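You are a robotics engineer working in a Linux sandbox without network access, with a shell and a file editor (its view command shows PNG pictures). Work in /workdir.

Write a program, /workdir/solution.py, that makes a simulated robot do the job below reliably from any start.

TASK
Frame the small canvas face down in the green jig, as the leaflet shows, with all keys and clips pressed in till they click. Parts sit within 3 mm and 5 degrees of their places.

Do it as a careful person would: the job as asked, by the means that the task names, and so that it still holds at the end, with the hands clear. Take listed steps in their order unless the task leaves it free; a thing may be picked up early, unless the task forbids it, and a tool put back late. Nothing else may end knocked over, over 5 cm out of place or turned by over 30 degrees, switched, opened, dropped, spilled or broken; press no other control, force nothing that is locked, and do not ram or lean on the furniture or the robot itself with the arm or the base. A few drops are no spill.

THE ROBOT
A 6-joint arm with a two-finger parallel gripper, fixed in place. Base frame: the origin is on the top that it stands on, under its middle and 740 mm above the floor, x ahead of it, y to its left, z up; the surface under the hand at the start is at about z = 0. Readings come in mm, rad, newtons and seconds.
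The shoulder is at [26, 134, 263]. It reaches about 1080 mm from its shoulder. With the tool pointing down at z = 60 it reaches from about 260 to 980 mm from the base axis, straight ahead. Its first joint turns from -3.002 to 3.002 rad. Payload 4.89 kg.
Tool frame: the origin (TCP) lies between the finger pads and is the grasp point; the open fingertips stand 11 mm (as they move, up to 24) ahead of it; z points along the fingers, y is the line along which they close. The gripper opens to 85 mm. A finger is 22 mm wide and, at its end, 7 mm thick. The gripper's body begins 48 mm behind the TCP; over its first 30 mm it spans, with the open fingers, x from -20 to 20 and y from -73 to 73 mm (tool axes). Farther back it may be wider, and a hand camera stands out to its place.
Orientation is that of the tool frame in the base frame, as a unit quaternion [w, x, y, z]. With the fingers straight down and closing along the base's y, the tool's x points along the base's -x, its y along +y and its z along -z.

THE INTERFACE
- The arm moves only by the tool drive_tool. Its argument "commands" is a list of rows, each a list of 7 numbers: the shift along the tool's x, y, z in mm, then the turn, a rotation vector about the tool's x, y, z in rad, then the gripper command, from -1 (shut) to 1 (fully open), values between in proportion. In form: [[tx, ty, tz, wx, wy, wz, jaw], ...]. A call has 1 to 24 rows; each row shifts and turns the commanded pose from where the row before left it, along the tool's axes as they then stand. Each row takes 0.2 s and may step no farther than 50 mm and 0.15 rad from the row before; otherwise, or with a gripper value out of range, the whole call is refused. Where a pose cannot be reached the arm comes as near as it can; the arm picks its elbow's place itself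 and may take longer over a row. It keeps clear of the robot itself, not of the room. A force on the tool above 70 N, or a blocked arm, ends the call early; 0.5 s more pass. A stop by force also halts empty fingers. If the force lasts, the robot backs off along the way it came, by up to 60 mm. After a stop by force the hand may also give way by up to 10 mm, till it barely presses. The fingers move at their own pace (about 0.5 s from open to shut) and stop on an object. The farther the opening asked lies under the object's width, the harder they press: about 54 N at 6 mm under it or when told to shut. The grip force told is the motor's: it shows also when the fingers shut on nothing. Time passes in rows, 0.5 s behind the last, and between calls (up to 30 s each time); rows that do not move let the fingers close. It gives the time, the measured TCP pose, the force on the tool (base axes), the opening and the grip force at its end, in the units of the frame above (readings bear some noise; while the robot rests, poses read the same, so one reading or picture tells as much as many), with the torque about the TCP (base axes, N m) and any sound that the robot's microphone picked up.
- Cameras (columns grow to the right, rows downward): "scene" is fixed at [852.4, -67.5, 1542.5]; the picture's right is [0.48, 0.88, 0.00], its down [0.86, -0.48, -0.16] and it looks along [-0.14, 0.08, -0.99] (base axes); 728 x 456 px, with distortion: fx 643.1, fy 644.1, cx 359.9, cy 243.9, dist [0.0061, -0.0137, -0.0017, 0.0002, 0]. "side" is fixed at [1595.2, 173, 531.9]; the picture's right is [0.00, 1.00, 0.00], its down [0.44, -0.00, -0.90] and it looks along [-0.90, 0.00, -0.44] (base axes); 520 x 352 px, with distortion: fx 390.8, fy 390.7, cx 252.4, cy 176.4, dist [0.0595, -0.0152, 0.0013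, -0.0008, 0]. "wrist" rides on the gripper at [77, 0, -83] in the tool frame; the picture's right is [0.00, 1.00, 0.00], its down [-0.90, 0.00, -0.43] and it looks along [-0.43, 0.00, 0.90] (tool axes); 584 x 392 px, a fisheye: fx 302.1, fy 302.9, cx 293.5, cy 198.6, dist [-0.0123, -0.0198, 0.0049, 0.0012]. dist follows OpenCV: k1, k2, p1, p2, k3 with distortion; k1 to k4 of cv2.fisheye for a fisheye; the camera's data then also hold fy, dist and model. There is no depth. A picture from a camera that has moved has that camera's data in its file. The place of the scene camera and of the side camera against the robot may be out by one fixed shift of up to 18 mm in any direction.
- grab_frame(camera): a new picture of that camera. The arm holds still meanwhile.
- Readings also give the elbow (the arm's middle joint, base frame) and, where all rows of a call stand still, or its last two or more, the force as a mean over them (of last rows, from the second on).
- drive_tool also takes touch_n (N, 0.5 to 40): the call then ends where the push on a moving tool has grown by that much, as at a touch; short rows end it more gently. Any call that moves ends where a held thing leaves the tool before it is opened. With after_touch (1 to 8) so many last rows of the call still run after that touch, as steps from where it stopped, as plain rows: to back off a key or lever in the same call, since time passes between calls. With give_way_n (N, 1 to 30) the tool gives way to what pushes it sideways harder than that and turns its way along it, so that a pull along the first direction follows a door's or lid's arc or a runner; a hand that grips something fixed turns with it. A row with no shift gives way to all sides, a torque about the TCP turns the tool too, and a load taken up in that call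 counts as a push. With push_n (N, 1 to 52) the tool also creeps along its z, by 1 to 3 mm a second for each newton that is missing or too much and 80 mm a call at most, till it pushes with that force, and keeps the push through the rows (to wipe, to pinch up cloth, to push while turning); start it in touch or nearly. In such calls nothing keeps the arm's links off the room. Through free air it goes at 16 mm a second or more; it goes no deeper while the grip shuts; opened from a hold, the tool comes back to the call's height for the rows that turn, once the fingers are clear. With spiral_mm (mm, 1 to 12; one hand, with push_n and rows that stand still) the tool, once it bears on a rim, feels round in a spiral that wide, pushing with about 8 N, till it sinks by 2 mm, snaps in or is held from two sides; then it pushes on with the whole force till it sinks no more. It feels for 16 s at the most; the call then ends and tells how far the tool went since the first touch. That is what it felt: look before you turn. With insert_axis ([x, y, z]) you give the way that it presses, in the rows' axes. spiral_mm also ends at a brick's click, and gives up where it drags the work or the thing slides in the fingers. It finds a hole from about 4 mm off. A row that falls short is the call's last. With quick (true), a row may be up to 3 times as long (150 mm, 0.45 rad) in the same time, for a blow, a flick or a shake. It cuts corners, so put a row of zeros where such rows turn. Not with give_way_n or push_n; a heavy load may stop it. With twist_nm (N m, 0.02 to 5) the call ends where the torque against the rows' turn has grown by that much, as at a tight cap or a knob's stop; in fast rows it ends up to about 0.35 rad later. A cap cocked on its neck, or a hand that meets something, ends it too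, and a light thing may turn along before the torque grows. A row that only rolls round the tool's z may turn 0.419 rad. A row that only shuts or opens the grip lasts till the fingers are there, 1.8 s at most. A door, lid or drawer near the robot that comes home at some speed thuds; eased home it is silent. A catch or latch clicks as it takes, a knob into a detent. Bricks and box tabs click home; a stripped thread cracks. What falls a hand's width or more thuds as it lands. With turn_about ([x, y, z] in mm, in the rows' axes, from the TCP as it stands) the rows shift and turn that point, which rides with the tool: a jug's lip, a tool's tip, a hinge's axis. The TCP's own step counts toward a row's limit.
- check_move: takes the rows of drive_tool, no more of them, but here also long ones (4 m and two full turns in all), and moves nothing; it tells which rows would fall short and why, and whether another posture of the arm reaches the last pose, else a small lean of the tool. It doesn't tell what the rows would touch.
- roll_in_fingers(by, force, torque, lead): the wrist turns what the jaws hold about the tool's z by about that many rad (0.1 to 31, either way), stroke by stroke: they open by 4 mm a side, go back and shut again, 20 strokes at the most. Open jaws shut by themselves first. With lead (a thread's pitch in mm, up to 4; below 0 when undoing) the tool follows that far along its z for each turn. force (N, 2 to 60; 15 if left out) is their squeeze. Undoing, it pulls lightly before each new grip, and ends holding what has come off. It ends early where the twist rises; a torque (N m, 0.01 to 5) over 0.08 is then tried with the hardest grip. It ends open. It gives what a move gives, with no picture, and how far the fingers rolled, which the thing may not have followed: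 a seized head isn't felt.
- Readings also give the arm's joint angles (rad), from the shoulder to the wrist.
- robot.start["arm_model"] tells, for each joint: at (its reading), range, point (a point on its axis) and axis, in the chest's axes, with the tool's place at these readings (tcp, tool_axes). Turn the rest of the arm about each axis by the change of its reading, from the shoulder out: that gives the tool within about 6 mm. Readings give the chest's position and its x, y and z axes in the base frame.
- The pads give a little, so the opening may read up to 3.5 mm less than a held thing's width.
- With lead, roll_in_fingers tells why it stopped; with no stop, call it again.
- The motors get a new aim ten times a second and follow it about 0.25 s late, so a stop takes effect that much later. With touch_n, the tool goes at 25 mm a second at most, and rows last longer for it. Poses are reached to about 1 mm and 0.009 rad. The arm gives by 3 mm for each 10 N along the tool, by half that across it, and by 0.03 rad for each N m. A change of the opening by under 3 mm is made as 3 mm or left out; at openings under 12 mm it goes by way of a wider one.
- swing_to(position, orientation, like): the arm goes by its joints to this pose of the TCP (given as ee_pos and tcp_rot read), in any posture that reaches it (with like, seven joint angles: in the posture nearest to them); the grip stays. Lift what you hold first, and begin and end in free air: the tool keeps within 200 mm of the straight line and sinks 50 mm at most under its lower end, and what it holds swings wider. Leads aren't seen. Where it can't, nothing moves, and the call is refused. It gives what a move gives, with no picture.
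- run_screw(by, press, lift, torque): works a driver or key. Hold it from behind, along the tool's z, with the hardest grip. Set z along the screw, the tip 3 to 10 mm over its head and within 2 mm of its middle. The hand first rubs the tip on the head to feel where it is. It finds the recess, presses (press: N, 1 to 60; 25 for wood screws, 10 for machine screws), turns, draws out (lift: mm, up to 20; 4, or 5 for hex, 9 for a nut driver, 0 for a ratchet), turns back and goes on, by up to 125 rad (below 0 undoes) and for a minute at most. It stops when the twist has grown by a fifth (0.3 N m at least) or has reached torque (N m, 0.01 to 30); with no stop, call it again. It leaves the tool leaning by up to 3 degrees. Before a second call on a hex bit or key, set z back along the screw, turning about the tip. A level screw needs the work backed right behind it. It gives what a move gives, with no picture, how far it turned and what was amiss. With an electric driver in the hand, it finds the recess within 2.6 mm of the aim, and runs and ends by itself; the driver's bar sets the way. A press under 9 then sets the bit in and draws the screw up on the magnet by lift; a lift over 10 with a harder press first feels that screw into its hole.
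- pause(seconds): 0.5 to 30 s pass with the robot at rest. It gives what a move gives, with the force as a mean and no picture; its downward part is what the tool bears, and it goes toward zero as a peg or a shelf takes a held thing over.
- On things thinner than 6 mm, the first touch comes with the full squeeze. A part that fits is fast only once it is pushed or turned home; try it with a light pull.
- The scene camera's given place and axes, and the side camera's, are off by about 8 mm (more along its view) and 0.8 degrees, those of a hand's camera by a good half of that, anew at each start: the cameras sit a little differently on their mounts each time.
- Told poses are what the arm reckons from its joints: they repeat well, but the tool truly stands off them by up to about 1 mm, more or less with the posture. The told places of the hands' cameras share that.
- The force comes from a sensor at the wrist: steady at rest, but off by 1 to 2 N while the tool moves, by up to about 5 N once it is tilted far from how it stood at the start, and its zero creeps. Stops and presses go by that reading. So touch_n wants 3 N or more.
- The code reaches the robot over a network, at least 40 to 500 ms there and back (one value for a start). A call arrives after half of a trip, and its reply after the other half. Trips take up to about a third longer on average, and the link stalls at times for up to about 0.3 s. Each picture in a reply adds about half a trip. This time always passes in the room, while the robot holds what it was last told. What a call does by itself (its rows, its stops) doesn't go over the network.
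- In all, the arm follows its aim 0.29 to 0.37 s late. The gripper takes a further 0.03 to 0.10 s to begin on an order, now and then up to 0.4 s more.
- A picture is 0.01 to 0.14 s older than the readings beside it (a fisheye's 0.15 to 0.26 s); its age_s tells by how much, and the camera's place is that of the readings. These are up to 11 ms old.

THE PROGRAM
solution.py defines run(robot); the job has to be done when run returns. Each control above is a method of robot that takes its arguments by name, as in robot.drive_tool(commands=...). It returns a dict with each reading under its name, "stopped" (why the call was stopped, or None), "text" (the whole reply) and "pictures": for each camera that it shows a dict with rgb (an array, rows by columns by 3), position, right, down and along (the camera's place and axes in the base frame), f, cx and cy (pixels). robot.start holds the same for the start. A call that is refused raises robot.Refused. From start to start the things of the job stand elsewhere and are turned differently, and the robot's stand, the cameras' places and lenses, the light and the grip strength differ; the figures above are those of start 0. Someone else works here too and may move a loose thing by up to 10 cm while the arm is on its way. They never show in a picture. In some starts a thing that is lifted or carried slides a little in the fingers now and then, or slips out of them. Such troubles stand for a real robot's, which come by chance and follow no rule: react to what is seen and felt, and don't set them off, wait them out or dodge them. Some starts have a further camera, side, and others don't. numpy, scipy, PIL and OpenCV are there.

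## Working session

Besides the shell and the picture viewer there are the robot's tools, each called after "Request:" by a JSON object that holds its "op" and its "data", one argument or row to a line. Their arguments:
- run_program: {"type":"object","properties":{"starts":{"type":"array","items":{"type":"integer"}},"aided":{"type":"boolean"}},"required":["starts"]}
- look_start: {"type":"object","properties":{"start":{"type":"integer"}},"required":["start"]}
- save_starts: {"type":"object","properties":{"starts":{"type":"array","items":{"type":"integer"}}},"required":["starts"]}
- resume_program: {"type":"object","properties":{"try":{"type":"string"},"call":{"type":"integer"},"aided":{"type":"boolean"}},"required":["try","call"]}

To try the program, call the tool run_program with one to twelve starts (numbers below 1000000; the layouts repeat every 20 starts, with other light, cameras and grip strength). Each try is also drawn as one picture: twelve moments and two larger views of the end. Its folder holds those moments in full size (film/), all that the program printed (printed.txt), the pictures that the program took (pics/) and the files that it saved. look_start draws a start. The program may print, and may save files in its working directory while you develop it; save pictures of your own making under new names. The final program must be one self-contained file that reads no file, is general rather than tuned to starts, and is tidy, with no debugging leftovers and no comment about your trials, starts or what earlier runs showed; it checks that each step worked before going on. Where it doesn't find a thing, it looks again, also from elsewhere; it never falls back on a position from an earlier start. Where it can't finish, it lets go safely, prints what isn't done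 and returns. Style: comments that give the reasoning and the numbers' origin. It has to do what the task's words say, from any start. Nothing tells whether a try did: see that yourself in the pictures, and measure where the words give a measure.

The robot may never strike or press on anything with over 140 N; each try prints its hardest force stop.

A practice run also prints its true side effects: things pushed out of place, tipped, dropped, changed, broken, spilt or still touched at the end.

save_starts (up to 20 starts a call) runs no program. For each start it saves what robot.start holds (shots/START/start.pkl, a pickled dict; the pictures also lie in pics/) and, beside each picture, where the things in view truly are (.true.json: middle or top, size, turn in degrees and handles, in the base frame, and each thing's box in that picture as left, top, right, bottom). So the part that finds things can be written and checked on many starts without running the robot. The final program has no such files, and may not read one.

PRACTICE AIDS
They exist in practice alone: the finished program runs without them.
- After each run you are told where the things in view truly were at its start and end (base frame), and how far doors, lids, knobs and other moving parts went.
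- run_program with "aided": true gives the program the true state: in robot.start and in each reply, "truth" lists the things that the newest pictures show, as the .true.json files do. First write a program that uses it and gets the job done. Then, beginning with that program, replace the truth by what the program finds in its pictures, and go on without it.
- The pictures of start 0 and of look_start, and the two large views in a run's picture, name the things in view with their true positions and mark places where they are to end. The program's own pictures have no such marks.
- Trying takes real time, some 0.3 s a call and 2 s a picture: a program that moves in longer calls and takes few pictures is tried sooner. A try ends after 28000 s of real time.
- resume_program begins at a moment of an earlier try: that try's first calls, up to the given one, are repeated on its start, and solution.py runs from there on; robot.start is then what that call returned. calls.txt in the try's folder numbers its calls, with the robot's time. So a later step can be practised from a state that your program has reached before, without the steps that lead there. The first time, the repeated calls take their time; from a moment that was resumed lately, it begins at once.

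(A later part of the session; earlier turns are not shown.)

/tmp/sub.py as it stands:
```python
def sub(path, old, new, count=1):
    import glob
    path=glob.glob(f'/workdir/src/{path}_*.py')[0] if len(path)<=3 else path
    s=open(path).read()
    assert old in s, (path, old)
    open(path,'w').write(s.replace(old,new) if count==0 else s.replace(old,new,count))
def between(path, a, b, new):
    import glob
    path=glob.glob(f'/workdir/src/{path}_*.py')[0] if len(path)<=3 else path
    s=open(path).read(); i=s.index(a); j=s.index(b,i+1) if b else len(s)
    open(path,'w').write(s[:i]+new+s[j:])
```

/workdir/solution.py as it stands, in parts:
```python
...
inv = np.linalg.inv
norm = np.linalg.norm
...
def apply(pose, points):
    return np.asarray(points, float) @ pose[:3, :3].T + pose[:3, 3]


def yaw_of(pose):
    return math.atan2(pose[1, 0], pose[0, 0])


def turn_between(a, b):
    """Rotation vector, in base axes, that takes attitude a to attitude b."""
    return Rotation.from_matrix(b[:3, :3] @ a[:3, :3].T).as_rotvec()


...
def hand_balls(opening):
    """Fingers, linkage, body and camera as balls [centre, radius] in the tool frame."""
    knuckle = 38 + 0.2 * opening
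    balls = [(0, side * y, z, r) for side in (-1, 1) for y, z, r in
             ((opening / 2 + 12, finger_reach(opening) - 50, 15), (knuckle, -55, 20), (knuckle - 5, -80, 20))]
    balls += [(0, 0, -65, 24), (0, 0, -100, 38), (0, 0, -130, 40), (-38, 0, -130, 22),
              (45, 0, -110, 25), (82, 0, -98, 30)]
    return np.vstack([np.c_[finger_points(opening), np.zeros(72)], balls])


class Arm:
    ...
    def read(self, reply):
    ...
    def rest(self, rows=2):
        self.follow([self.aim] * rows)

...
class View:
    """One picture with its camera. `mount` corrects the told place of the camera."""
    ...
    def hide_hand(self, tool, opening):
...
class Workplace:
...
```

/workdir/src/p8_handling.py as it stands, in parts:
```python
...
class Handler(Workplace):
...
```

View /workdir/view/a.jpg

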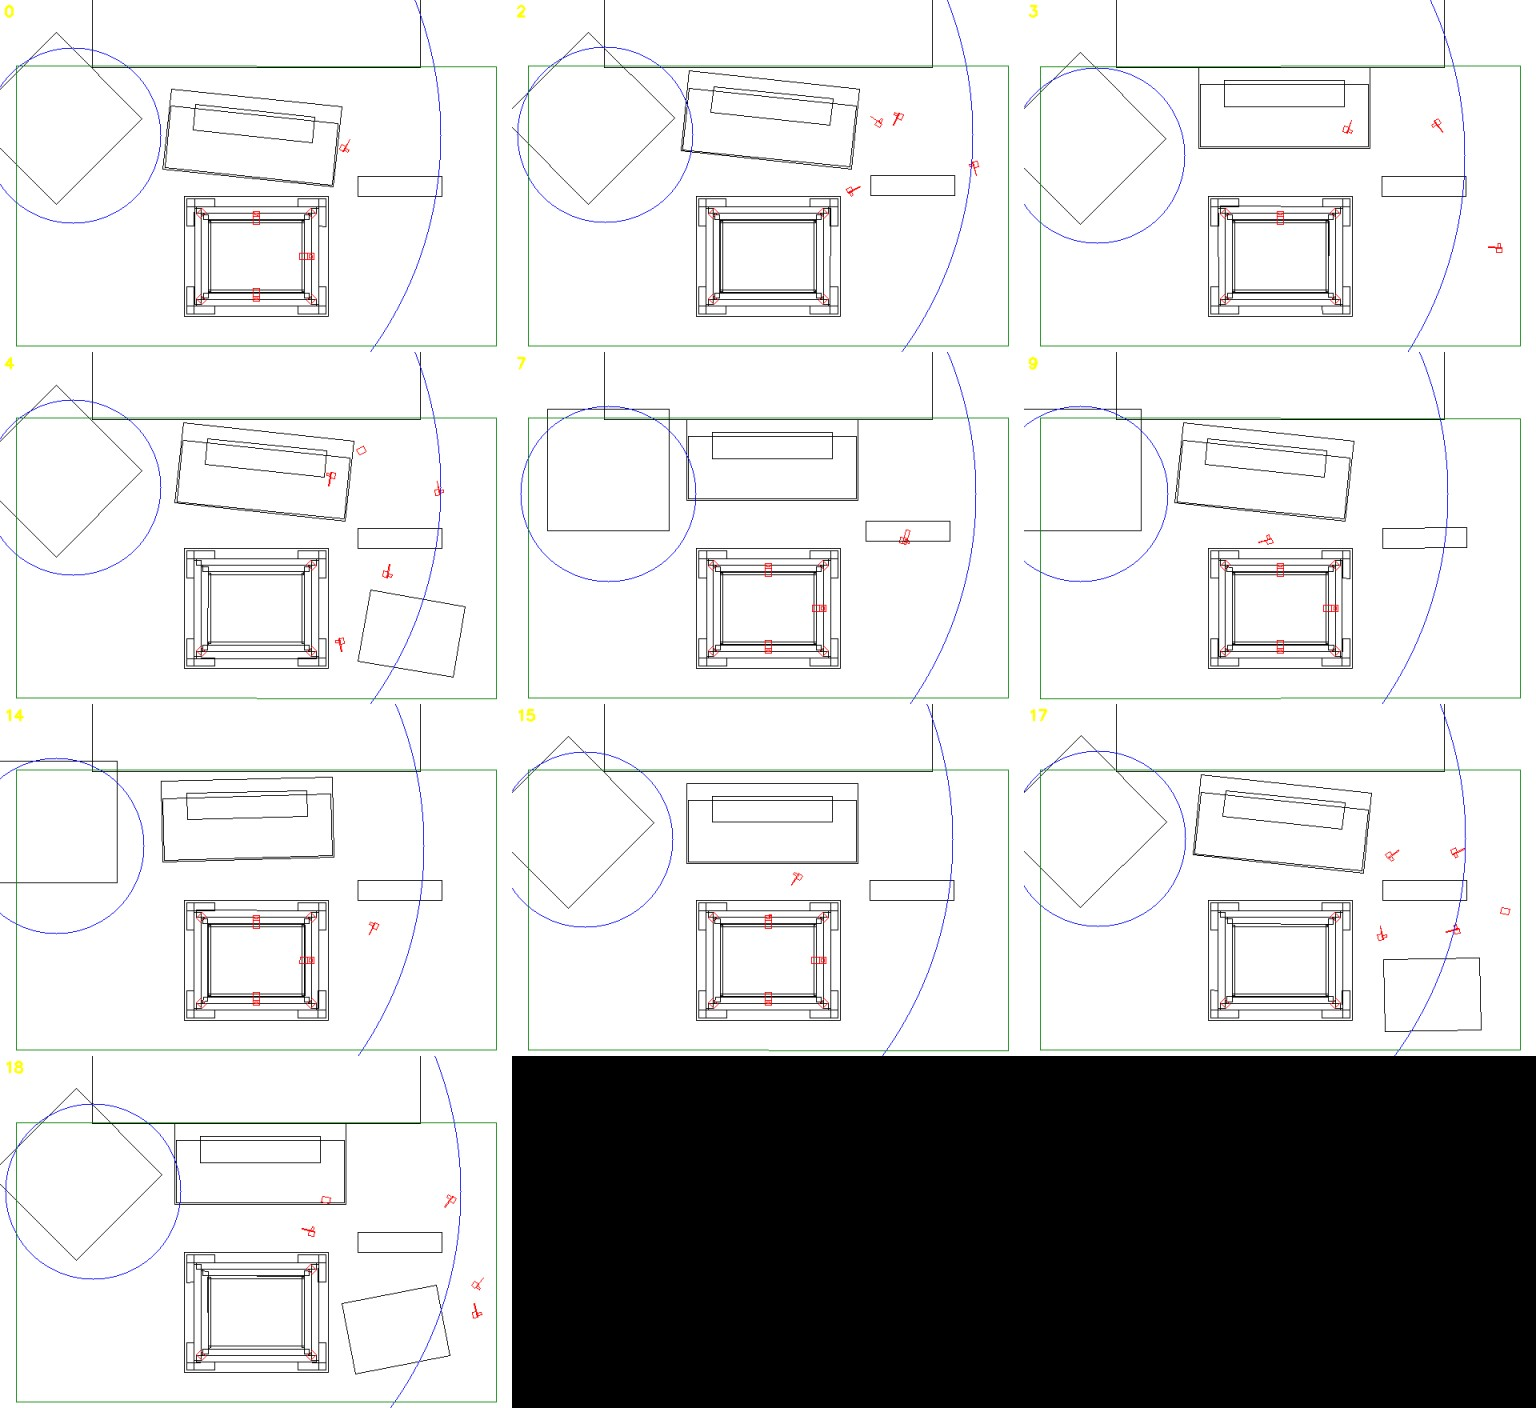

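```bash
cd /workdir; python3 - <<'EOF'
exec(open('/tmp/sub.py').read())
sub('p2','(-38, 0, -130, 22)','(-36, 0, -130, 18)')
EOF
cat > dev/devlog.py <<'EOF'


import pickle, time, inspect as _inspect, functools, builtins
np.set_printoptions(precision=2, suppress=True, linewidth=200)
_T = open('trace.txt', 'w'); _N = dict(pics=0, calls=0, t=0.0, depth=0)
def note(*a): builtins.print(f"{_N['calls']:4d} {_N['t']:6.0f} p{_N['pics']:<3d}" + ' ' * _N['depth'], *a, file=_T, flush=True)
def print(*a): note('PRINT', *a); builtins.print(f"[c{_N['calls']} p{_N['pics']}]", *a)
class _Robot:
    def __init__(s, r): s.r = r; s.start = r.start; s.Refused = r.Refused
    def __getattr__(s, name):
        def call(**k):
            o = getattr(s.r, name)(**k); _N['calls'] += 1; _N['t'] = o.get('time_s', _N['t'])
            if name == 'drive_tool' and (o.get('stopped') or o.get('heard')):
                note('  >', o.get('heard') or '', (o.get('stopped') or '')[:75], np.array(o['ee_pos']), np.array(o['wrist_force']))
            if name == 'check_move' and 'short' in o['text']: note('  > check', o['text'][:150])
            return o
        return call
def snap(self):
    self.arm.rest(1)
    o = self.robot.grab_frame(camera="wrist"); pic = o["pictures"]["wrist"]
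    view = View(pic, self.mount, self.gain); view.hide_hand(self.arm.pose, self.arm.width)
    view.truth = self.truth = o.get('truth'); view.index = _N['pics']; _N['pics'] += 1
    with open('log.pkl', 'ab') as f:
        pickle.dump(dict(pic=pic, tool=self.arm.pose, width=self.arm.width, mount=self.mount, balance=self.gain, truth=view.truth, jig=self.jig, leaflet=self.leaflet,
            by='<'.join(s.function for s in _inspect.stack(0)[1:9] if s.function != 'traced'), held=self.held and (self.held.kind.name, self.grasp), call=_N['calls'],
            frame=getattr(self, 'frame', None), home=self.leaflet_home, things=[(t.kind.name, t.pose, t.placed, t.match) for t in self.things]), f)
    return view
Workplace.snap = snap
def _d(self, x):
    if isinstance(x, Thing): return f"<{x.kind.name} {apply(inv(self.jig), x.point).round()} m{x.match:.2f} f{x.failures}>"
    if isinstance(x, Seat): return f"<seat {x.kind.name} {x.pose[:2, 3].round()}>"
    if isinstance(x, Grasp): return f"<g o{x.opening} w{x.worth:.2f}>"
    if isinstance(x, np.ndarray) and x.shape == (4, 4): return f"{apply(inv(self.jig), x[:3, 3]).round(1)}/{math.degrees(yaw_of(inv(self.jig) @ x)):.1f}"
    if isinstance(x, (bool, float, np.bool_, str)): return str(x)[:6]
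    if isinstance(x, tuple): return ' '.join(_d(self, y) for y in x)
    return ''
def trace(name):
    f = getattr(Framer, name)
    def traced(self, *a, **k):
        note(name, *[_d(self, x) for x in a]); _N['depth'] += 1
        try: r = f(self, *a, **k)
        finally: _N['depth'] -= 1
        if name in ('lay_moulding', 'sink', 'close_on', 'press'): note(' =', _d(self, r), _d(self, self.held_pose) if self.held else '', 'F', self.arm.force, 'M', self.arm.moment, 'w', self.arm.width)
        return r
    setattr(Framer, name, traced)
for _n in 'fill take close_on set_down set_aside make_way shift_leaflet slide_leaflet recover lay_moulding sink press turn_clip search_near drag'.split():
    if hasattr(Framer, _n): trace(_n)
_fo, _fs, _th, _ch = fit_outline, fit_solid, tab_heading, Handler.check_hold
def _diff(a, b): d = inv(a) @ b; return np.r_[d[:3, 3], np.degrees(turn_between(np.eye(4), d))].round(1)
def fit_outline(o, pose, *a, **k):
    r = _fo(o, pose, *a, **k); by = _inspect.stack(0)[1].function
    if by not in ('find_large', 'find_jig'): note(' fit', by, f"{r[1]:.2f}", _diff(pose, r[0]))
    return r
def fit_solid(o, pose, *a, **k):
    r = _fs(o, pose, *a, **k); by = _inspect.stack(0)[1].function
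    if by not in ('search_solid', '<listcomp>'): note(' fit', by, f"{r[1]:.2f}", _diff(pose, r[0]))
    return r
def tab_heading(view, hole):
    r = _th(view, hole); note(' tab', f"{math.degrees(r[0]):.1f} {r[1]:.2f}", [(t['centre'], t['yaw'] + 90, t['tilt']) for t in view.truth or [] if t['name'] == 'canvas clip' and norm(t['centre'] - hole) < 30]); return r
def check_hold(self, view):
    _ch(self, view); p = apply(self.held_pose, self.held.kind.middle)
    for t in view.truth or []:
        if norm(t['centre'] - p) < 20: note(' held: truth - est', (t['centre'] - p).round(1), 'yaw', t['yaw'], round(math.degrees(yaw_of(self.held_pose)), 1), 'tilt', t['tilt'])
Handler.check_hold = check_hold
_run = run
def run(robot):
    t = time.time(); c = time.process_time(); _run(_Robot(robot)); print(f"robot {_N['t']:.0f} s, real {time.time() - t:.0f} s, cpu {time.process_time() - c:.0f} s")
EOF
cat > dev/build.sh <<'EOF'
#!/bin/bash
cd /workdir; if [ "$1" = final ]; then cat src/p*.py > solution.py; else cat src/p*.py dev/devlog.py $1 > solution.py; fi; python3 -m py_compile solution.py && echo built
EOF
chmod +x dev/build.sh; dev/build.sh
```

```text
built
```

Request:
{"op": "run_program", "data": {
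  "starts": [19,10],
  "aided": true
}}

```text
start 19: the program ran to its end; ended at 1911 s after 3043 calls; force stops 0; side effects: none; picture: runs/017_start19/film.png
truly, at the start (base frame, mm): long frame moulding middle [439.0, -44.0, 12.0], turned 138.0 degrees; short frame moulding middle [263.0, -116.0, 12.0], turned 135.0 degrees; long frame moulding middle [339.0, -94.0, 12.0], turned -47.0 degrees; short frame moulding middle [237.0, -251.0, 12.0], turned -31.0 degrees; small canvas middle [934.0, 397.0, 9.0], turned 59.0 degrees; dovetail key middle [517.0, 382.0, 8.0], turned -85.0 degrees; canvas clip middle [513.0, 565.0, 7.0], turned 9.0 degrees; dovetail key middle [677.0, 317.0, 8.0], turned -49.0 degrees; canvas clip middle [713.0, 379.0, 7.0], turned -111.0 degrees; dovetail key middle [588.0, 640.0, 8.0], turned 0.0 degrees; canvas clip middle [652.0, 639.0, 7.0], turned -43.0 degrees; dovetail key middle [832.0, 256.0, 8.0], turned -43.0 degrees; canvas clip middle [795.0, 225.0, 7.0], turned 11.0 degrees; leaflet middle [301.0, 406.0, 133.0], turned 45.0 degrees; proof sheet middle [0.0, 707.0, 160.0], its own corners [[179.0, 738.0, 160.0], [31.0, 886.0, 160.0], [-179.0, 676.0, 160.0], [-31.0, 528.0, 160.0]], 100% lying open
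truly, at the end (base frame, mm): long frame moulding middle [488.0, 220.0, 24.0], turned -135.0 degrees; short frame moulding middle [467.0, 51.0, 24.0], turned -45.0 degrees; long frame moulding middle [636.0, 71.0, 24.0], turned 45.0 degrees; short frame moulding middle [658.0, 241.0, 24.0], turned 135.0 degrees; small canvas middle [561.0, 146.0, 27.0], turned 45.0 degrees; dovetail key middle [541.0, -28.0, 28.0], turned 135.0 degrees; canvas clip middle [652.0, 235.0, 37.0], turned 135.0 degrees; dovetail key middle [388.0, 125.0, 28.0], turned 46.0 degrees; canvas clip middle [494.0, 214.0, 37.0], turned -136.0 degrees; dovetail key middle [584.0, 319.0, 28.0], turned -46.0 degrees; canvas clip middle [630.0, 78.0, 37.0], turned 44.0 degrees; dovetail key middle [736.0, 166.0, 28.0], turned 45.0 degrees; canvas clip middle [473.0, 57.0, 37.0], turned -46.0 degrees; leaflet middle [301.0, 406.0, 133.0], turned 45.0 degrees; clip holder middle [693.0, 523.0, 8.0], turned 45.0 degrees
[c502 p19] could not look at a part of the bench: no place to look from
[c872 p43] trying again: a key was not where it had been
[c964 p52] trying again: a canvas was not where it had been
[c1026 p58] trying again: a canvas did not go into its place
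[c1405 p73] trying again: a canvas was not where it had been
[c1770 p87] trying again: a canvas was not where it had been
[c2135 p101] trying again: a canvas was not where it had been
[c2640 p129] could not look at a part of the bench: no place to look from
[c3043 p159] the canvas is framed
[c3043 p159] robot 1911 s, real 1997 s, cpu 242 s

start 10: the program ran to its end; ended at 1778 s after 2683 calls; force stops 0; side effects: none; picture: runs/017_start10/film.png
truly, at the start (base frame, mm): long frame moulding middle [369.0, 240.0, 12.0], turned 51.0 degrees; short frame moulding middle [289.0, -138.0, 12.0], turned 133.0 degrees; long frame moulding middle [310.0, -18.0, 12.0], turned -57.0 degrees; short frame moulding middle [249.0, -217.0, 12.0], turned -41.0 degrees; small canvas middle [870.0, 380.0, 9.0], turned -132.0 degrees; dovetail key middle [774.0, 237.0, 8.0], turned -179.0 degrees; canvas clip middle [861.0, 606.0, 7.0], turned -4.0 degrees; dovetail key middle [502.0, 388.0, 8.0], turned -122.0 degrees; canvas clip middle [705.0, 640.0, 7.0], turned -41.0 degrees; dovetail key middle [759.0, 499.0, 8.0], turned 124.0 degrees; canvas clip middle [675.0, 396.0, 7.0], turned -92.0 degrees; dovetail key middle [550.0, 493.0, 8.0], turned -57.0 degrees; canvas clip middle [734.0, 440.0, 7.0], turned -138.0 degrees; proof sheet middle [0.0, 707.0, 160.0], its own corners [[179.0, 738.0, 160.0], [31.0, 886.0, 160.0], [-179.0, 676.0, 160.0], [-31.0, 528.0, 160.0]], 100% lying open; leaflet middle [280.0, 373.0, 133.0], turned 44.0 degrees
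truly, at the end (base frame, mm): long frame moulding middle [488.0, 219.0, 24.0], turned -135.0 degrees; short frame moulding middle [467.0, 49.0, 24.0], turned -45.0 degrees; long frame moulding middle [636.0, 71.0, 24.0], turned 45.0 degrees; short frame moulding middle [658.0, 240.0, 24.0], turned 135.0 degrees; small canvas middle [563.0, 144.0, 27.0], turned -135.0 degrees; dovetail key middle [584.0, 319.0, 28.0], turned 136.0 degrees; canvas clip middle [621.0, 158.0, 38.0], turned -93.0 degrees; dovetail key middle [541.0, -29.0, 28.0], turned 135.0 degrees; canvas clip middle [652.0, 234.0, 37.0], turned 135.0 degrees; dovetail key middle [388.0, 124.0, 28.0], turned 45.0 degrees; canvas clip middle [630.0, 77.0, 37.0], turned 46.0 degrees; dovetail key middle [736.0, 166.0, 28.0], turned -135.0 degrees; canvas clip middle [494.0, 213.0, 37.0], turned -135.0 degrees; leaflet middle [280.0, 373.0, 133.0], turned 44.0 degrees
[c534 p37] trying again: a clip was not where it had been
[c1057 p81] trying again: stopped in row 6: the held thing left the tool; the commanded pose is now the measured one
[c1086 p84] trying again: stopped in row 11: the held thing left the tool; the commanded pose is now the measured one
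[c1111 p87] trying again: stopped in row 8: the held thing left the tool; the commanded pose is now the measured one
[c1140 p90] trying again: the jaws did not close on a clip as they should
[c1781 p109] trying again: a clip was not where it had been
[c2063 p128] trying again: a clip was not where it had been
[c2088 p134] trying again: a clip was not where it had been
[c2371 p153] trying again: a clip was not where it had been
[c2396 p159] trying again: a clip was not where it had been
[c2679 p178] trying again: a clip was not where it had been
[c2679 p178] giving up: a clip was not where it had been
[c2683 p179] not done: clip
[c2683 p179] robot 1778 s, real 1859 s, cpu 283 s
```

```bash
cd /workdir; awk '{print $4}' runs/017_start19/calls.txt | sort | uniq -c; cut -c1-170 runs/017_start19/trace.txt | head -150
```

```text
   2024 check_move
    860 drive_tool
    159 grab_frame
  24     36 p6    fit find_leaflet 0.53 [-4.4  1.   3.4 -0.5  0.4 -0.7]
  52     71 p13   fit calibrate 0.99 [-0.5  0.3  0.2  0.   0.  -0.2]
  52     71 p13   fit find_leaflet 0.99 [ 0.8  1.   4.7  0.1  0.1 -0.3]
  52     71 p13   fit calibrate 0.99 [ 0.  -0.   0.2  0.   0.  -0. ]
  52     71 p13   fit find_leaflet 0.99 [ 0.   0.8  5.1  0.1  0.1 -0.3]
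  77    106 p19    > check would fall short: row 4, 5, 6, 7, 8 (row 4: the arm would meet the robot's body; short by 23.0 mm and 0.035 rad; no clear posture reaches the l
  78    106 p19    > check would fall short: row 4, 5, 6, 7, 8 (row 4: the arm would meet the robot's body; short by 23.0 mm and 0.035 rad; no clear posture reaches the l
  79    106 p19    > check would fall short: row 4, 5, 6, 7, 8 (row 4: the arm would meet the robot's body; short by 23.0 mm and 0.035 rad; no clear posture reaches the l
  80    106 p19    > check would fall short: row 21, 22, 23 (row 21: the arm would meet the robot's body; short by 8.0 mm and 0.0 rad; no clear posture reaches the last p
  81    106 p19    > check would fall short: row 21, 22, 23 (row 21: the arm would meet the robot's body; short by 16.0 mm and 0.035 rad; no clear posture reaches the las
  82    106 p19    > check would fall short: row 21, 22, 23 (row 21: the arm would meet the robot's body; short by 18.0 mm and 0.017 rad; no clear posture reaches the las
  83    106 p19    > check would fall short: row 22, 23, 24 (row 22: the arm would meet the robot's body; short by 9.0 mm and 0.0 rad; no clear posture reaches the last p
  84    106 p19    > check would fall short: row 22, 23, 24 (row 22: the arm would meet the robot's body; short by 15.0 mm and 0.017 rad; no clear posture reaches the las
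  85    106 p19    > check would fall short: row 22, 23, 24 (row 22: the arm would meet the robot's body; short by 16.0 mm and 0.0 rad; no clear posture reaches the last 
  86    106 p19    > check would fall short: row 21, 22, 23, 24 (row 21: the arm would meet the robot's body; short by 19.0 mm and 0.0 rad; no clear posture reaches the l
  87    106 p19    > check would fall short: row 21, 22, 23, 24 (row 21: the arm would meet the robot's body; short by 10.0 mm and 0.017 rad; no clear posture reaches the
  88    106 p19    > check would fall short: row 21, 22, 23, 24 (row 21: the arm would meet the robot's body; short by 29.0 mm and 0.035 rad; no clear posture reaches the
  89    106 p19    > check would fall short: row 14, 15, 16 (row 14: the arm would meet the robot's body; short by 43.0 mm and 0.035 rad; no clear posture reaches the las
  90    106 p19    > check would fall short: row 14, 15, 16 (row 14: the arm would meet the robot's body; short by 28.0 mm and 0.017 rad; no clear posture reaches the las
  91    106 p19    > check would fall short: row 13, 14, 15, 16 (row 13: the arm would meet the robot's body; short by 14.0 mm and 0.035 rad; no clear posture reaches the
  92    106 p19    > check would fall short: row 23, 24 (row 23: the arm would meet the robot's body; short by 48.0 mm and 0.052 rad; no clear posture reaches the last po
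  93    106 p19    > check would fall short: row 23, 24 (row 23: the arm would meet the robot's body; short by 62.0 mm and 0.157 rad; no clear posture reaches the last po
  94    106 p19    > check would fall short: row 23, 24 (row 23: the arm would meet the robot's body; short by 50.0 mm and 0.017 rad; no clear posture reaches the last po
  95    106 p19    > check would fall short: row 21, 22, 23 (row 21: the arm would meet the robot's body; short by 8.0 mm and 0.0 rad; no clear posture reaches the last p
  96    106 p19    > check would fall short: row 21, 22, 23 (row 21: the arm would meet the robot's body; short by 16.0 mm and 0.035 rad; no clear posture reaches the las
  97    106 p19    > check would fall short: row 21, 22, 23 (row 21: the arm would meet the robot's body; short by 18.0 mm and 0.017 rad; no clear posture reaches the las
  98    106 p19    > check would fall short: row 22, 23, 24 (row 22: the arm would meet the robot's body; short by 9.0 mm and 0.0 rad; no clear posture reaches the last p
  99    106 p19    > check would fall short: row 22, 23, 24 (row 22: the arm would meet the robot's body; short by 15.0 mm and 0.017 rad; no clear posture reaches the las
 100    106 p19    > check would fall short: row 22, 23, 24 (row 22: the arm would meet the robot's body; short by 16.0 mm and 0.0 rad; no clear posture reaches the last 
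 101    106 p19    > check would fall short: row 21, 22, 23, 24 (row 21: the arm would meet the robot's body; short by 19.0 mm and 0.0 rad; no clear posture reaches the l
 102    106 p19    > check would fall short: row 21, 22, 23, 24 (row 21: the arm would meet the robot's body; short by 10.0 mm and 0.017 rad; no clear posture reaches the
 103    106 p19    > check would fall short: row 21, 22, 23, 24 (row 21: the arm would meet the robot's body; short by 29.0 mm and 0.035 rad; no clear posture reaches the
 104    106 p19    > check would fall short: row 14, 15, 16 (row 14: the arm would meet the robot's body; short by 43.0 mm and 0.035 rad; no clear posture reaches the las
 105    106 p19    > check would fall short: row 14, 15, 16 (row 14: the arm would meet the robot's body; short by 28.0 mm and 0.017 rad; no clear posture reaches the las
 106    106 p19    > check would fall short: row 13, 14, 15, 16 (row 13: the arm would meet the robot's body; short by 14.0 mm and 0.035 rad; no clear posture reaches the
 107    106 p19    > check would fall short: row 23, 24 (row 23: the arm would meet the robot's body; short by 48.0 mm and 0.052 rad; no clear posture reaches the last po
 108    106 p19    > check would fall short: row 23, 24 (row 23: the arm would meet the robot's body; short by 62.0 mm and 0.157 rad; no clear posture reaches the last po
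 109    106 p19    > check would fall short: row 23, 24 (row 23: the arm would meet the robot's body; short by 50.0 mm and 0.017 rad; no clear posture reaches the last po
 110    106 p19    > check would fall short: row 21, 22, 23 (row 21: the arm would meet the robot's body; short by 8.0 mm and 0.0 rad; no clear posture reaches the last p
 111    106 p19    > check would fall short: row 21, 22, 23 (row 21: the arm would meet the robot's body; short by 16.0 mm and 0.035 rad; no clear posture reaches the las
 112    106 p19    > check would fall short: row 21, 22, 23 (row 21: the arm would meet the robot's body; short by 18.0 mm and 0.017 rad; no clear posture reaches the las
 113    106 p19    > check would fall short: row 22, 23, 24 (row 22: the arm would meet the robot's body; short by 9.0 mm and 0.0 rad; no clear posture reaches the last p
 114    106 p19    > check would fall short: row 22, 23, 24 (row 22: the arm would meet the robot's body; short by 15.0 mm and 0.017 rad; no clear posture reaches the las
 115    106 p19    > check would fall short: row 22, 23, 24 (row 22: the arm would meet the robot's body; short by 16.0 mm and 0.0 rad; no clear posture reaches the last 
 116    106 p19    > check would fall short: row 21, 22, 23, 24 (row 21: the arm would meet the robot's body; short by 19.0 mm and 0.0 rad; no clear posture reaches the l
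 117    106 p19    > check would fall short: row 21, 22, 23, 24 (row 21: the arm would meet the robot's body; short by 10.0 mm and 0.017 rad; no clear posture reaches the
 118    106 p19    > check would fall short: row 21, 22, 23, 24 (row 21: the arm would meet the robot's body; short by 29.0 mm and 0.035 rad; no clear posture reaches the
 119    106 p19    > check would fall short: row 14, 15, 16 (row 14: the arm would meet the robot's body; short by 43.0 mm and 0.035 rad; no clear posture reaches the las
 120    106 p19    > check would fall short: row 14, 15, 16 (row 14: the arm would meet the robot's body; short by 28.0 mm and 0.017 rad; no clear posture reaches the las
 121    106 p19    > check would fall short: row 13, 14, 15, 16 (row 13: the arm would meet the robot's body; short by 14.0 mm and 0.035 rad; no clear posture reaches the
 122    106 p19    > check would fall short: row 23, 24 (row 23: the arm would meet the robot's body; short by 48.0 mm and 0.052 rad; no clear posture reaches the last po
 123    106 p19    > check would fall short: row 23, 24 (row 23: the arm would meet the robot's body; short by 62.0 mm and 0.157 rad; no clear posture reaches the last po
 124    106 p19    > check would fall short: row 23, 24 (row 23: the arm would meet the robot's body; short by 50.0 mm and 0.017 rad; no clear posture reaches the last po
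 125    106 p19    > check would fall short: row 4, 5, 6, 7, 8 (row 4: the arm would meet the robot's body; short by 23.0 mm and 0.035 rad; no clear posture reaches the l
 126    106 p19    > check would fall short: row 21, 22, 23 (row 21: the arm would meet the robot's body; short by 8.0 mm and 0.0 rad; no clear posture reaches the last p
 127    106 p19    > check would fall short: row 21, 22, 23 (row 21: the arm would meet the robot's body; short by 16.0 mm and 0.035 rad; no clear posture reaches the las
 128    106 p19    > check would fall short: row 21, 22, 23 (row 21: the arm would meet the robot's body; short by 18.0 mm and 0.017 rad; no clear posture reaches the las
 129    106 p19    > check would fall short: row 22, 23, 24 (row 22: the arm would meet the robot's body; short by 9.0 mm and 0.0 rad; no clear posture reaches the last p
 130    106 p19    > check would fall short: row 22, 23, 24 (row 22: the arm would meet the robot's body; short by 15.0 mm and 0.017 rad; no clear posture reaches the las
 131    106 p19    > check would fall short: row 22, 23, 24 (row 22: the arm would meet the robot's body; short by 16.0 mm and 0.0 rad; no clear posture reaches the last 
 132    106 p19    > check would fall short: row 21, 22, 23, 24 (row 21: the arm would meet the robot's body; short by 19.0 mm and 0.0 rad; no clear posture reaches the l
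 133    106 p19    > check would fall short: row 21, 22, 23, 24 (row 21: the arm would meet the robot's body; short by 10.0 mm and 0.017 rad; no clear posture reaches the
 134    106 p19    > check would fall short: row 21, 22, 23, 24 (row 21: the arm would meet the robot's body; short by 29.0 mm and 0.035 rad; no clear posture reaches the
 135    106 p19    > check would fall short: row 14, 15, 16 (row 14: the arm would meet the robot's body; short by 43.0 mm and 0.035 rad; no clear posture reaches the las
 136    106 p19    > check would fall short: row 14, 15, 16 (row 14: the arm would meet the robot's body; short by 28.0 mm and 0.017 rad; no clear posture reaches the las
 137    106 p19    > check would fall short: row 13, 14, 15, 16 (row 13: the arm would meet the robot's body; short by 14.0 mm and 0.035 rad; no clear posture reaches the
 138    106 p19    > check would fall short: row 23, 24 (row 23: the arm would meet the robot's body; short by 48.0 mm and 0.052 rad; no clear posture reaches the last po
 139    106 p19    > check would fall short: row 23, 24 (row 23: the arm would meet the robot's body; short by 62.0 mm and 0.157 rad; no clear posture reaches the last po
 140    106 p19    > check would fall short: row 23, 24 (row 23: the arm would meet the robot's body; short by 50.0 mm and 0.017 rad; no clear posture reaches the last po
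 141    106 p19    > check would fall short: row 4, 5, 6, 7, 8 (row 4: the arm would meet the robot's body; short by 23.0 mm and 0.035 rad; no clear posture reaches the l
 142    106 p19    > check would fall short: row 21, 22, 23 (row 21: the arm would meet the robot's body; short by 8.0 mm and 0.0 rad; no clear posture reaches the last p
 143    106 p19    > check would fall short: row 21, 22, 23 (row 21: the arm would meet the robot's body; short by 16.0 mm and 0.035 rad; no clear posture reaches the las
 144    106 p19    > check would fall short: row 21, 22, 23 (row 21: the arm would meet the robot's body; short by 18.0 mm and 0.017 rad; no clear posture reaches the las
 145    106 p19    > check would fall short: row 22, 23, 24 (row 22: the arm would meet the robot's body; short by 9.0 mm and 0.0 rad; no clear posture reaches the last p
 146    106 p19    > check would fall short: row 22, 23, 24 (row 22: the arm would meet the robot's body; short by 15.0 mm and 0.017 rad; no clear posture reaches the las
 147    106 p19    > check would fall short: row 22, 23, 24 (row 22: the arm would meet the robot's body; short by 16.0 mm and 0.0 rad; no clear posture reaches the last 
 148    106 p19    > check would fall short: row 21, 22, 23, 24 (row 21: the arm would meet the robot's body; short by 19.0 mm and 0.0 rad; no clear posture reaches the l
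 149    106 p19    > check would fall short: row 21, 22, 23, 24 (row 21: the arm would meet the robot's body; short by 10.0 mm and 0.017 rad; no clear posture reaches the
 150    106 p19    > check would fall short: row 21, 22, 23, 24 (row 21: the arm would meet the robot's body; short by 29.0 mm and 0.035 rad; no clear posture reaches the
 151    106 p19    > check would fall short: row 14, 15, 16 (row 14: the arm would meet the robot's body; short by 43.0 mm and 0.035 rad; no clear posture reaches the las
 152    106 p19    > check would fall short: row 14, 15, 16 (row 14: the arm would meet the robot's body; short by 28.0 mm and 0.017 rad; no clear posture reaches the las
 153    106 p19    > check would fall short: row 13, 14, 15, 16 (row 13: the arm would meet the robot's body; short by 14.0 mm and 0.035 rad; no clear posture reaches the
 154    106 p19    > check would fall short: row 23, 24 (row 23: the arm would meet the robot's body; short by 48.0 mm and 0.052 rad; no clear posture reaches the last po
 155    106 p19    > check would fall short: row 23, 24 (row 23: the arm would meet the robot's body; short by 62.0 mm and 0.157 rad; no clear posture reaches the last po
 156    106 p19    > check would fall short: row 23, 24 (row 23: the arm would meet the robot's body; short by 50.0 mm and 0.017 rad; no clear posture reaches the last po
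 157    106 p19    > check would fall short: row 11, 12, 13, 14, 17, 18, 19, 20, 21, 22 (row 11: the arm would meet the robot's body; short by 37.0 mm and 0.052 rad; no c
 158    106 p19    > check would fall short: row 18, 19, 20, 21, 22, 23, 24 (row 18: the arm would meet the robot's body; short by 28.0 mm and 0.017 rad; no clear posture
 159    106 p19    > check would fall short: row 19, 20, 21, 22, 23, 24 (row 19: the arm would meet the robot's body; short by 69.0 mm and 0.192 rad; no clear posture rea
 160    106 p19    > check would fall short: row 19, 20, 21, 22, 23, 24 (row 19: the arm would meet the robot's body; short by 76.0 mm and 0.105 rad; no clear posture rea
 161    106 p19    > check would fall short: row 20, 21, 22, 23, 24 (row 20: the arm would meet the robot's body; short by 27.0 mm and 0.035 rad; no clear posture reaches
 162    106 p19    > check would fall short: row 20, 21, 22, 23, 24 (row 20: the arm would meet the robot's body; short by 32.0 mm and 0.07 rad; no clear posture reaches 
 163    106 p19    > check would fall short: row 20, 21, 22, 23, 24 (row 20: the arm would meet the robot's body; short by 29.0 mm and 0.017 rad; no clear posture reaches
 164    106 p19    > check would fall short: row 19, 20, 21, 22, 23, 24 (row 19: the arm would meet the robot's body; short by 82.0 mm and 0.035 rad; no clear posture rea
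 165    106 p19    > check would fall short: row 19, 20, 21, 22, 23, 24 (row 19: the arm would meet the robot's body; short by 79.0 mm and 0.122 rad; no clear posture rea
 166    106 p19    > check would fall short: row 19, 20, 21, 22, 23, 24 (row 19: the arm would meet the robot's body; short by 85.0 mm and 0.14 rad; no clear posture reac
 167    106 p19    > check would fall short: row 16, 17, 18, 19, 20, 21, 22, 23, 24 (row 16: the arm would meet the robot's body; short by 13.0 mm and 0.017 rad; no clear
 168    106 p19    > check would fall short: row 16, 17, 18, 19, 20, 21, 22, 23, 24 (row 16: the arm would meet the robot's body; short by 8.0 mm and 0.0 rad; no clear po
 169    106 p19    > check would fall short: row 16, 17, 18, 19, 20, 21, 22, 23, 24 (row 16: the arm would meet the robot's body; short by 16.0 mm and 0.035 rad; no clear
 170    106 p19    > check would fall short: row 21, 22, 23, 24 (row 21: the arm would meet the robot's body; short by 63.0 mm and 0.122 rad; no clear posture reaches the
 171    106 p19    > check would fall short: row 21, 22, 23, 24 (row 21: the arm would meet the robot's body; short by 65.0 mm and 0.052 rad; no clear posture reaches the
 172    106 p19    > check would fall short: row 5, 6, 7, 8, 9, 12, 13, 14, 15, 16, 17 (row 5: the arm would meet the robot's body; short by 39.0 mm and 0.052 rad; no cle
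 173    106 p19    > check would fall short: row 17, 18, 19, 20, 21, 22, 23, 24 (row 17: the arm would meet the robot's body; short by 29.0 mm and 0.017 rad; no clear pos
 174    106 p19    > check would fall short: row 17, 18, 19, 20, 21, 22, 23, 24 (row 17: the arm would meet the robot's body; short by 33.0 mm and 0.07 rad; no clear post
 175    106 p19    > check would fall short: row 17, 18, 19, 20, 21, 22, 23, 24 (row 17: the arm would meet the robot's body; short by 34.0 mm and 0.035 rad; no clear pos
 176    106 p19    > check would fall short: row 20, 21, 22, 23, 24 (row 20: the arm would meet the robot's body; short by 68.0 mm and 0.087 rad; no clear posture reaches
 177    106 p19    > check would fall short: row 20, 21, 22, 23, 24 (row 20: the arm would meet the robot's body; short by 68.0 mm and 0.192 rad; no clear posture reaches
 178    106 p19    > check would fall short: row 20, 21, 22, 23, 24 (row 20: the arm would meet the robot's body; short by 71.0 mm and 0.052 rad; no clear posture reaches
 179    106 p19    > check would fall short: row 18, 19, 20, 21, 22, 23, 24 (row 18: the arm would meet the robot's body; short by 83.0 mm and 0.035 rad; no clear posture
 180    106 p19    > check would fall short: row 18, 19, 20, 21, 22, 23, 24 (row 18: the arm would meet the robot's body; short by 79.0 mm and 0.122 rad; no clear posture
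 181    106 p19    > check would fall short: row 18, 19, 20, 21, 22, 23, 24 (row 18: the arm would meet the robot's body; short by 85.0 mm and 0.14 rad; no clear posture 
 182    106 p19    > check would fall short: row 14, 15, 16, 19, 20, 21, 22, 23, 24 (row 14: the arm would meet the robot's body; short by 13.0 mm and 0.017 rad; no clear
 183    106 p19    > check would fall short: row 14, 15, 16, 19, 20, 21, 22, 23, 24 (row 14: the arm would meet the robot's body; short by 8.0 mm and 0.0 rad; no clear po
 184    106 p19    > check would fall short: row 14, 15, 16, 19, 20, 21, 22, 23, 24 (row 14: the arm would meet the robot's body; short by 16.0 mm and 0.035 rad; no clear
 185    106 p19    > check would fall short: row 20, 21, 22, 23, 24 (row 20: the arm would meet the robot's body; short by 22.0 mm and 0.017 rad; no clear posture reaches
 186    106 p19    > check would fall short: row 20, 21, 22, 23, 24 (row 20: the arm would meet the robot's body; short by 23.0 mm and 0.0 rad; no clear posture reaches t
 187    106 p19    > check would fall short: row 6, 7, 8, 9 (row 6: the arm would meet the robot's body; short by 30.0 mm and 0.07 rad; no clear posture reaches the last 
 188    106 p19    > check would fall short: row 6, 7, 8, 9 (row 6: the arm would meet the robot's body; short by 30.0 mm and 0.07 rad; no clear posture reaches the last 
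 189    106 p19    > check would fall short: row 6, 7, 8, 9 (row 6: the arm would meet the robot's body; short by 30.0 mm and 0.07 rad; no clear posture reaches the last 
 190    106 p19    > check would fall short: row 22, 23 (row 22: the arm would meet the robot's body; short by 22.0 mm and 0.0 rad; no clear posture reaches the last pose
 191    106 p19    > check would fall short: row 22, 23 (row 22: the arm would meet the robot's body; short by 15.0 mm and 0.017 rad; no clear posture reaches the last po
 192    106 p19    > check would fall short: row 22, 23 (row 22: the arm would meet the robot's body; short by 28.0 mm and 0.035 rad; no clear posture reaches the last po
 193    106 p19    > check would fall short: row 23, 24 (row 23: the arm would meet the robot's body; short by 14.0 mm and 0.017 rad; no clear posture reaches the last po
 194    106 p19    > check would fall short: row 23, 24 (row 23: the arm would meet the robot's body; short by 10.0 mm and 0.017 rad; no clear posture reaches the last po
 195    106 p19    > check would fall short: row 23, 24 (row 23: the arm would meet the robot's body; short by 18.0 mm and 0.0 rad; no clear posture reaches the last pose
 196    106 p19    > check would fall short: row 22, 23, 24 (row 22: the arm would meet the robot's body; short by 27.0 mm and 0.0 rad; no clear posture reaches the last 
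 197    106 p19    > check would fall short: row 22, 23, 24 (row 22: the arm would meet the robot's body; short by 22.0 mm and 0.017 rad; no clear posture reaches the las
 198    106 p19    > check would fall short: row 22, 23, 24 (row 22: the arm would meet the robot's body; short by 33.0 mm and 0.052 rad; no clear posture reaches the las
 199    106 p19    > check would fall short: row 15, 16 (row 15: the arm would meet the robot's body; short by 42.0 mm and 0.052 rad; no clear posture reaches the last po
 200    106 p19    > check would fall short: row 15, 16 (row 15: the arm would meet the robot's body; short by 35.0 mm and 0.0 rad; no clear posture reaches the last pose
 201    106 p19    > check would fall short: row 14, 15, 16 (row 14: the arm would meet the robot's body; short by 12.0 mm and 0.035 rad; no clear posture reaches the las
 202    106 p19    > check would fall short: row 23, 24 (row 23: the arm would meet the robot's body; short by 12.0 mm and 0.017 rad; no clear posture reaches the last po
 203    106 p19    > check would fall short: row 23, 24 (row 23: the arm would meet the robot's body; short by 10.0 mm and 0.017 rad; no clear posture reaches the last po
 204    106 p19    > check would fall short: row 23, 24 (row 23: the arm would meet the robot's body; short by 16.0 mm and 0.0 rad; no clear posture reaches the last pose
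 205    106 p19    > check would fall short: row 22, 23 (row 22: the arm would meet the robot's body; short by 22.0 mm and 0.0 rad; no clear posture reaches the last pose
 206    106 p19    > check would fall short: row 22, 23 (row 22: the arm would meet the robot's body; short by 15.0 mm and 0.017 rad; no clear posture reaches the last po
 207    106 p19    > check would fall short: row 22, 23 (row 22: the arm would meet the robot's body; short by 28.0 mm and 0.035 rad; no clear posture reaches the last po
 208    106 p19    > check would fall short: row 23, 24 (row 23: the arm would meet the robot's body; short by 14.0 mm and 0.017 rad; no clear posture reaches the last po
 209    106 p19    > check would fall short: row 23, 24 (row 23: the arm would meet the robot's body; short by 10.0 mm and 0.017 rad; no clear posture reaches the last po
 210    106 p19    > check would fall short: row 23, 24 (row 23: the arm would meet the robot's body; short by 18.0 mm and 0.0 rad; no clear posture reaches the last pose
 211    106 p19    > check would fall short: row 22, 23, 24 (row 22: the arm would meet the robot's body; short by 27.0 mm and 0.0 rad; no clear posture reaches the last 
 212    106 p19    > check would fall short: row 22, 23, 24 (row 22: the arm would meet the robot's body; short by 22.0 mm and 0.017 rad; no clear posture reaches the las
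 213    106 p19    > check would fall short: row 22, 23, 24 (row 22: the arm would meet the robot's body; short by 33.0 mm and 0.052 rad; no clear posture reaches the las
 214    106 p19    > check would fall short: row 15, 16 (row 15: the arm would meet the robot's body; short by 42.0 mm and 0.052 rad; no clear posture reaches the last po
 215    106 p19    > check would fall short: row 15, 16 (row 15: the arm would meet the robot's body; short by 35.0 mm and 0.0 rad; no clear posture reaches the last pose
 216    106 p19    > check would fall short: row 14, 15, 16 (row 14: the arm would meet the robot's body; short by 12.0 mm and 0.035 rad; no clear posture reaches the las
 217    106 p19    > check would fall short: row 23, 24 (row 23: the arm would meet the robot's body; short by 12.0 mm and 0.017 rad; no clear posture reaches the last po
 218    106 p19    > check would fall short: row 23, 24 (row 23: the arm would meet the robot's body; short by 10.0 mm and 0.017 rad; no clear posture reaches the last po
 219    106 p19    > check would fall short: row 23, 24 (row 23: the arm would meet the robot's body; short by 16.0 mm and 0.0 rad; no clear posture reaches the last pose
 220    106 p19    > check would fall short: row 22, 23 (row 22: the arm would meet the robot's body; short by 22.0 mm and 0.0 rad; no clear posture reaches the last pose
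 221    106 p19    > check would fall short: row 22, 23 (row 22: the arm would meet the robot's body; short by 15.0 mm and 0.017 rad; no clear posture reaches the last po
```

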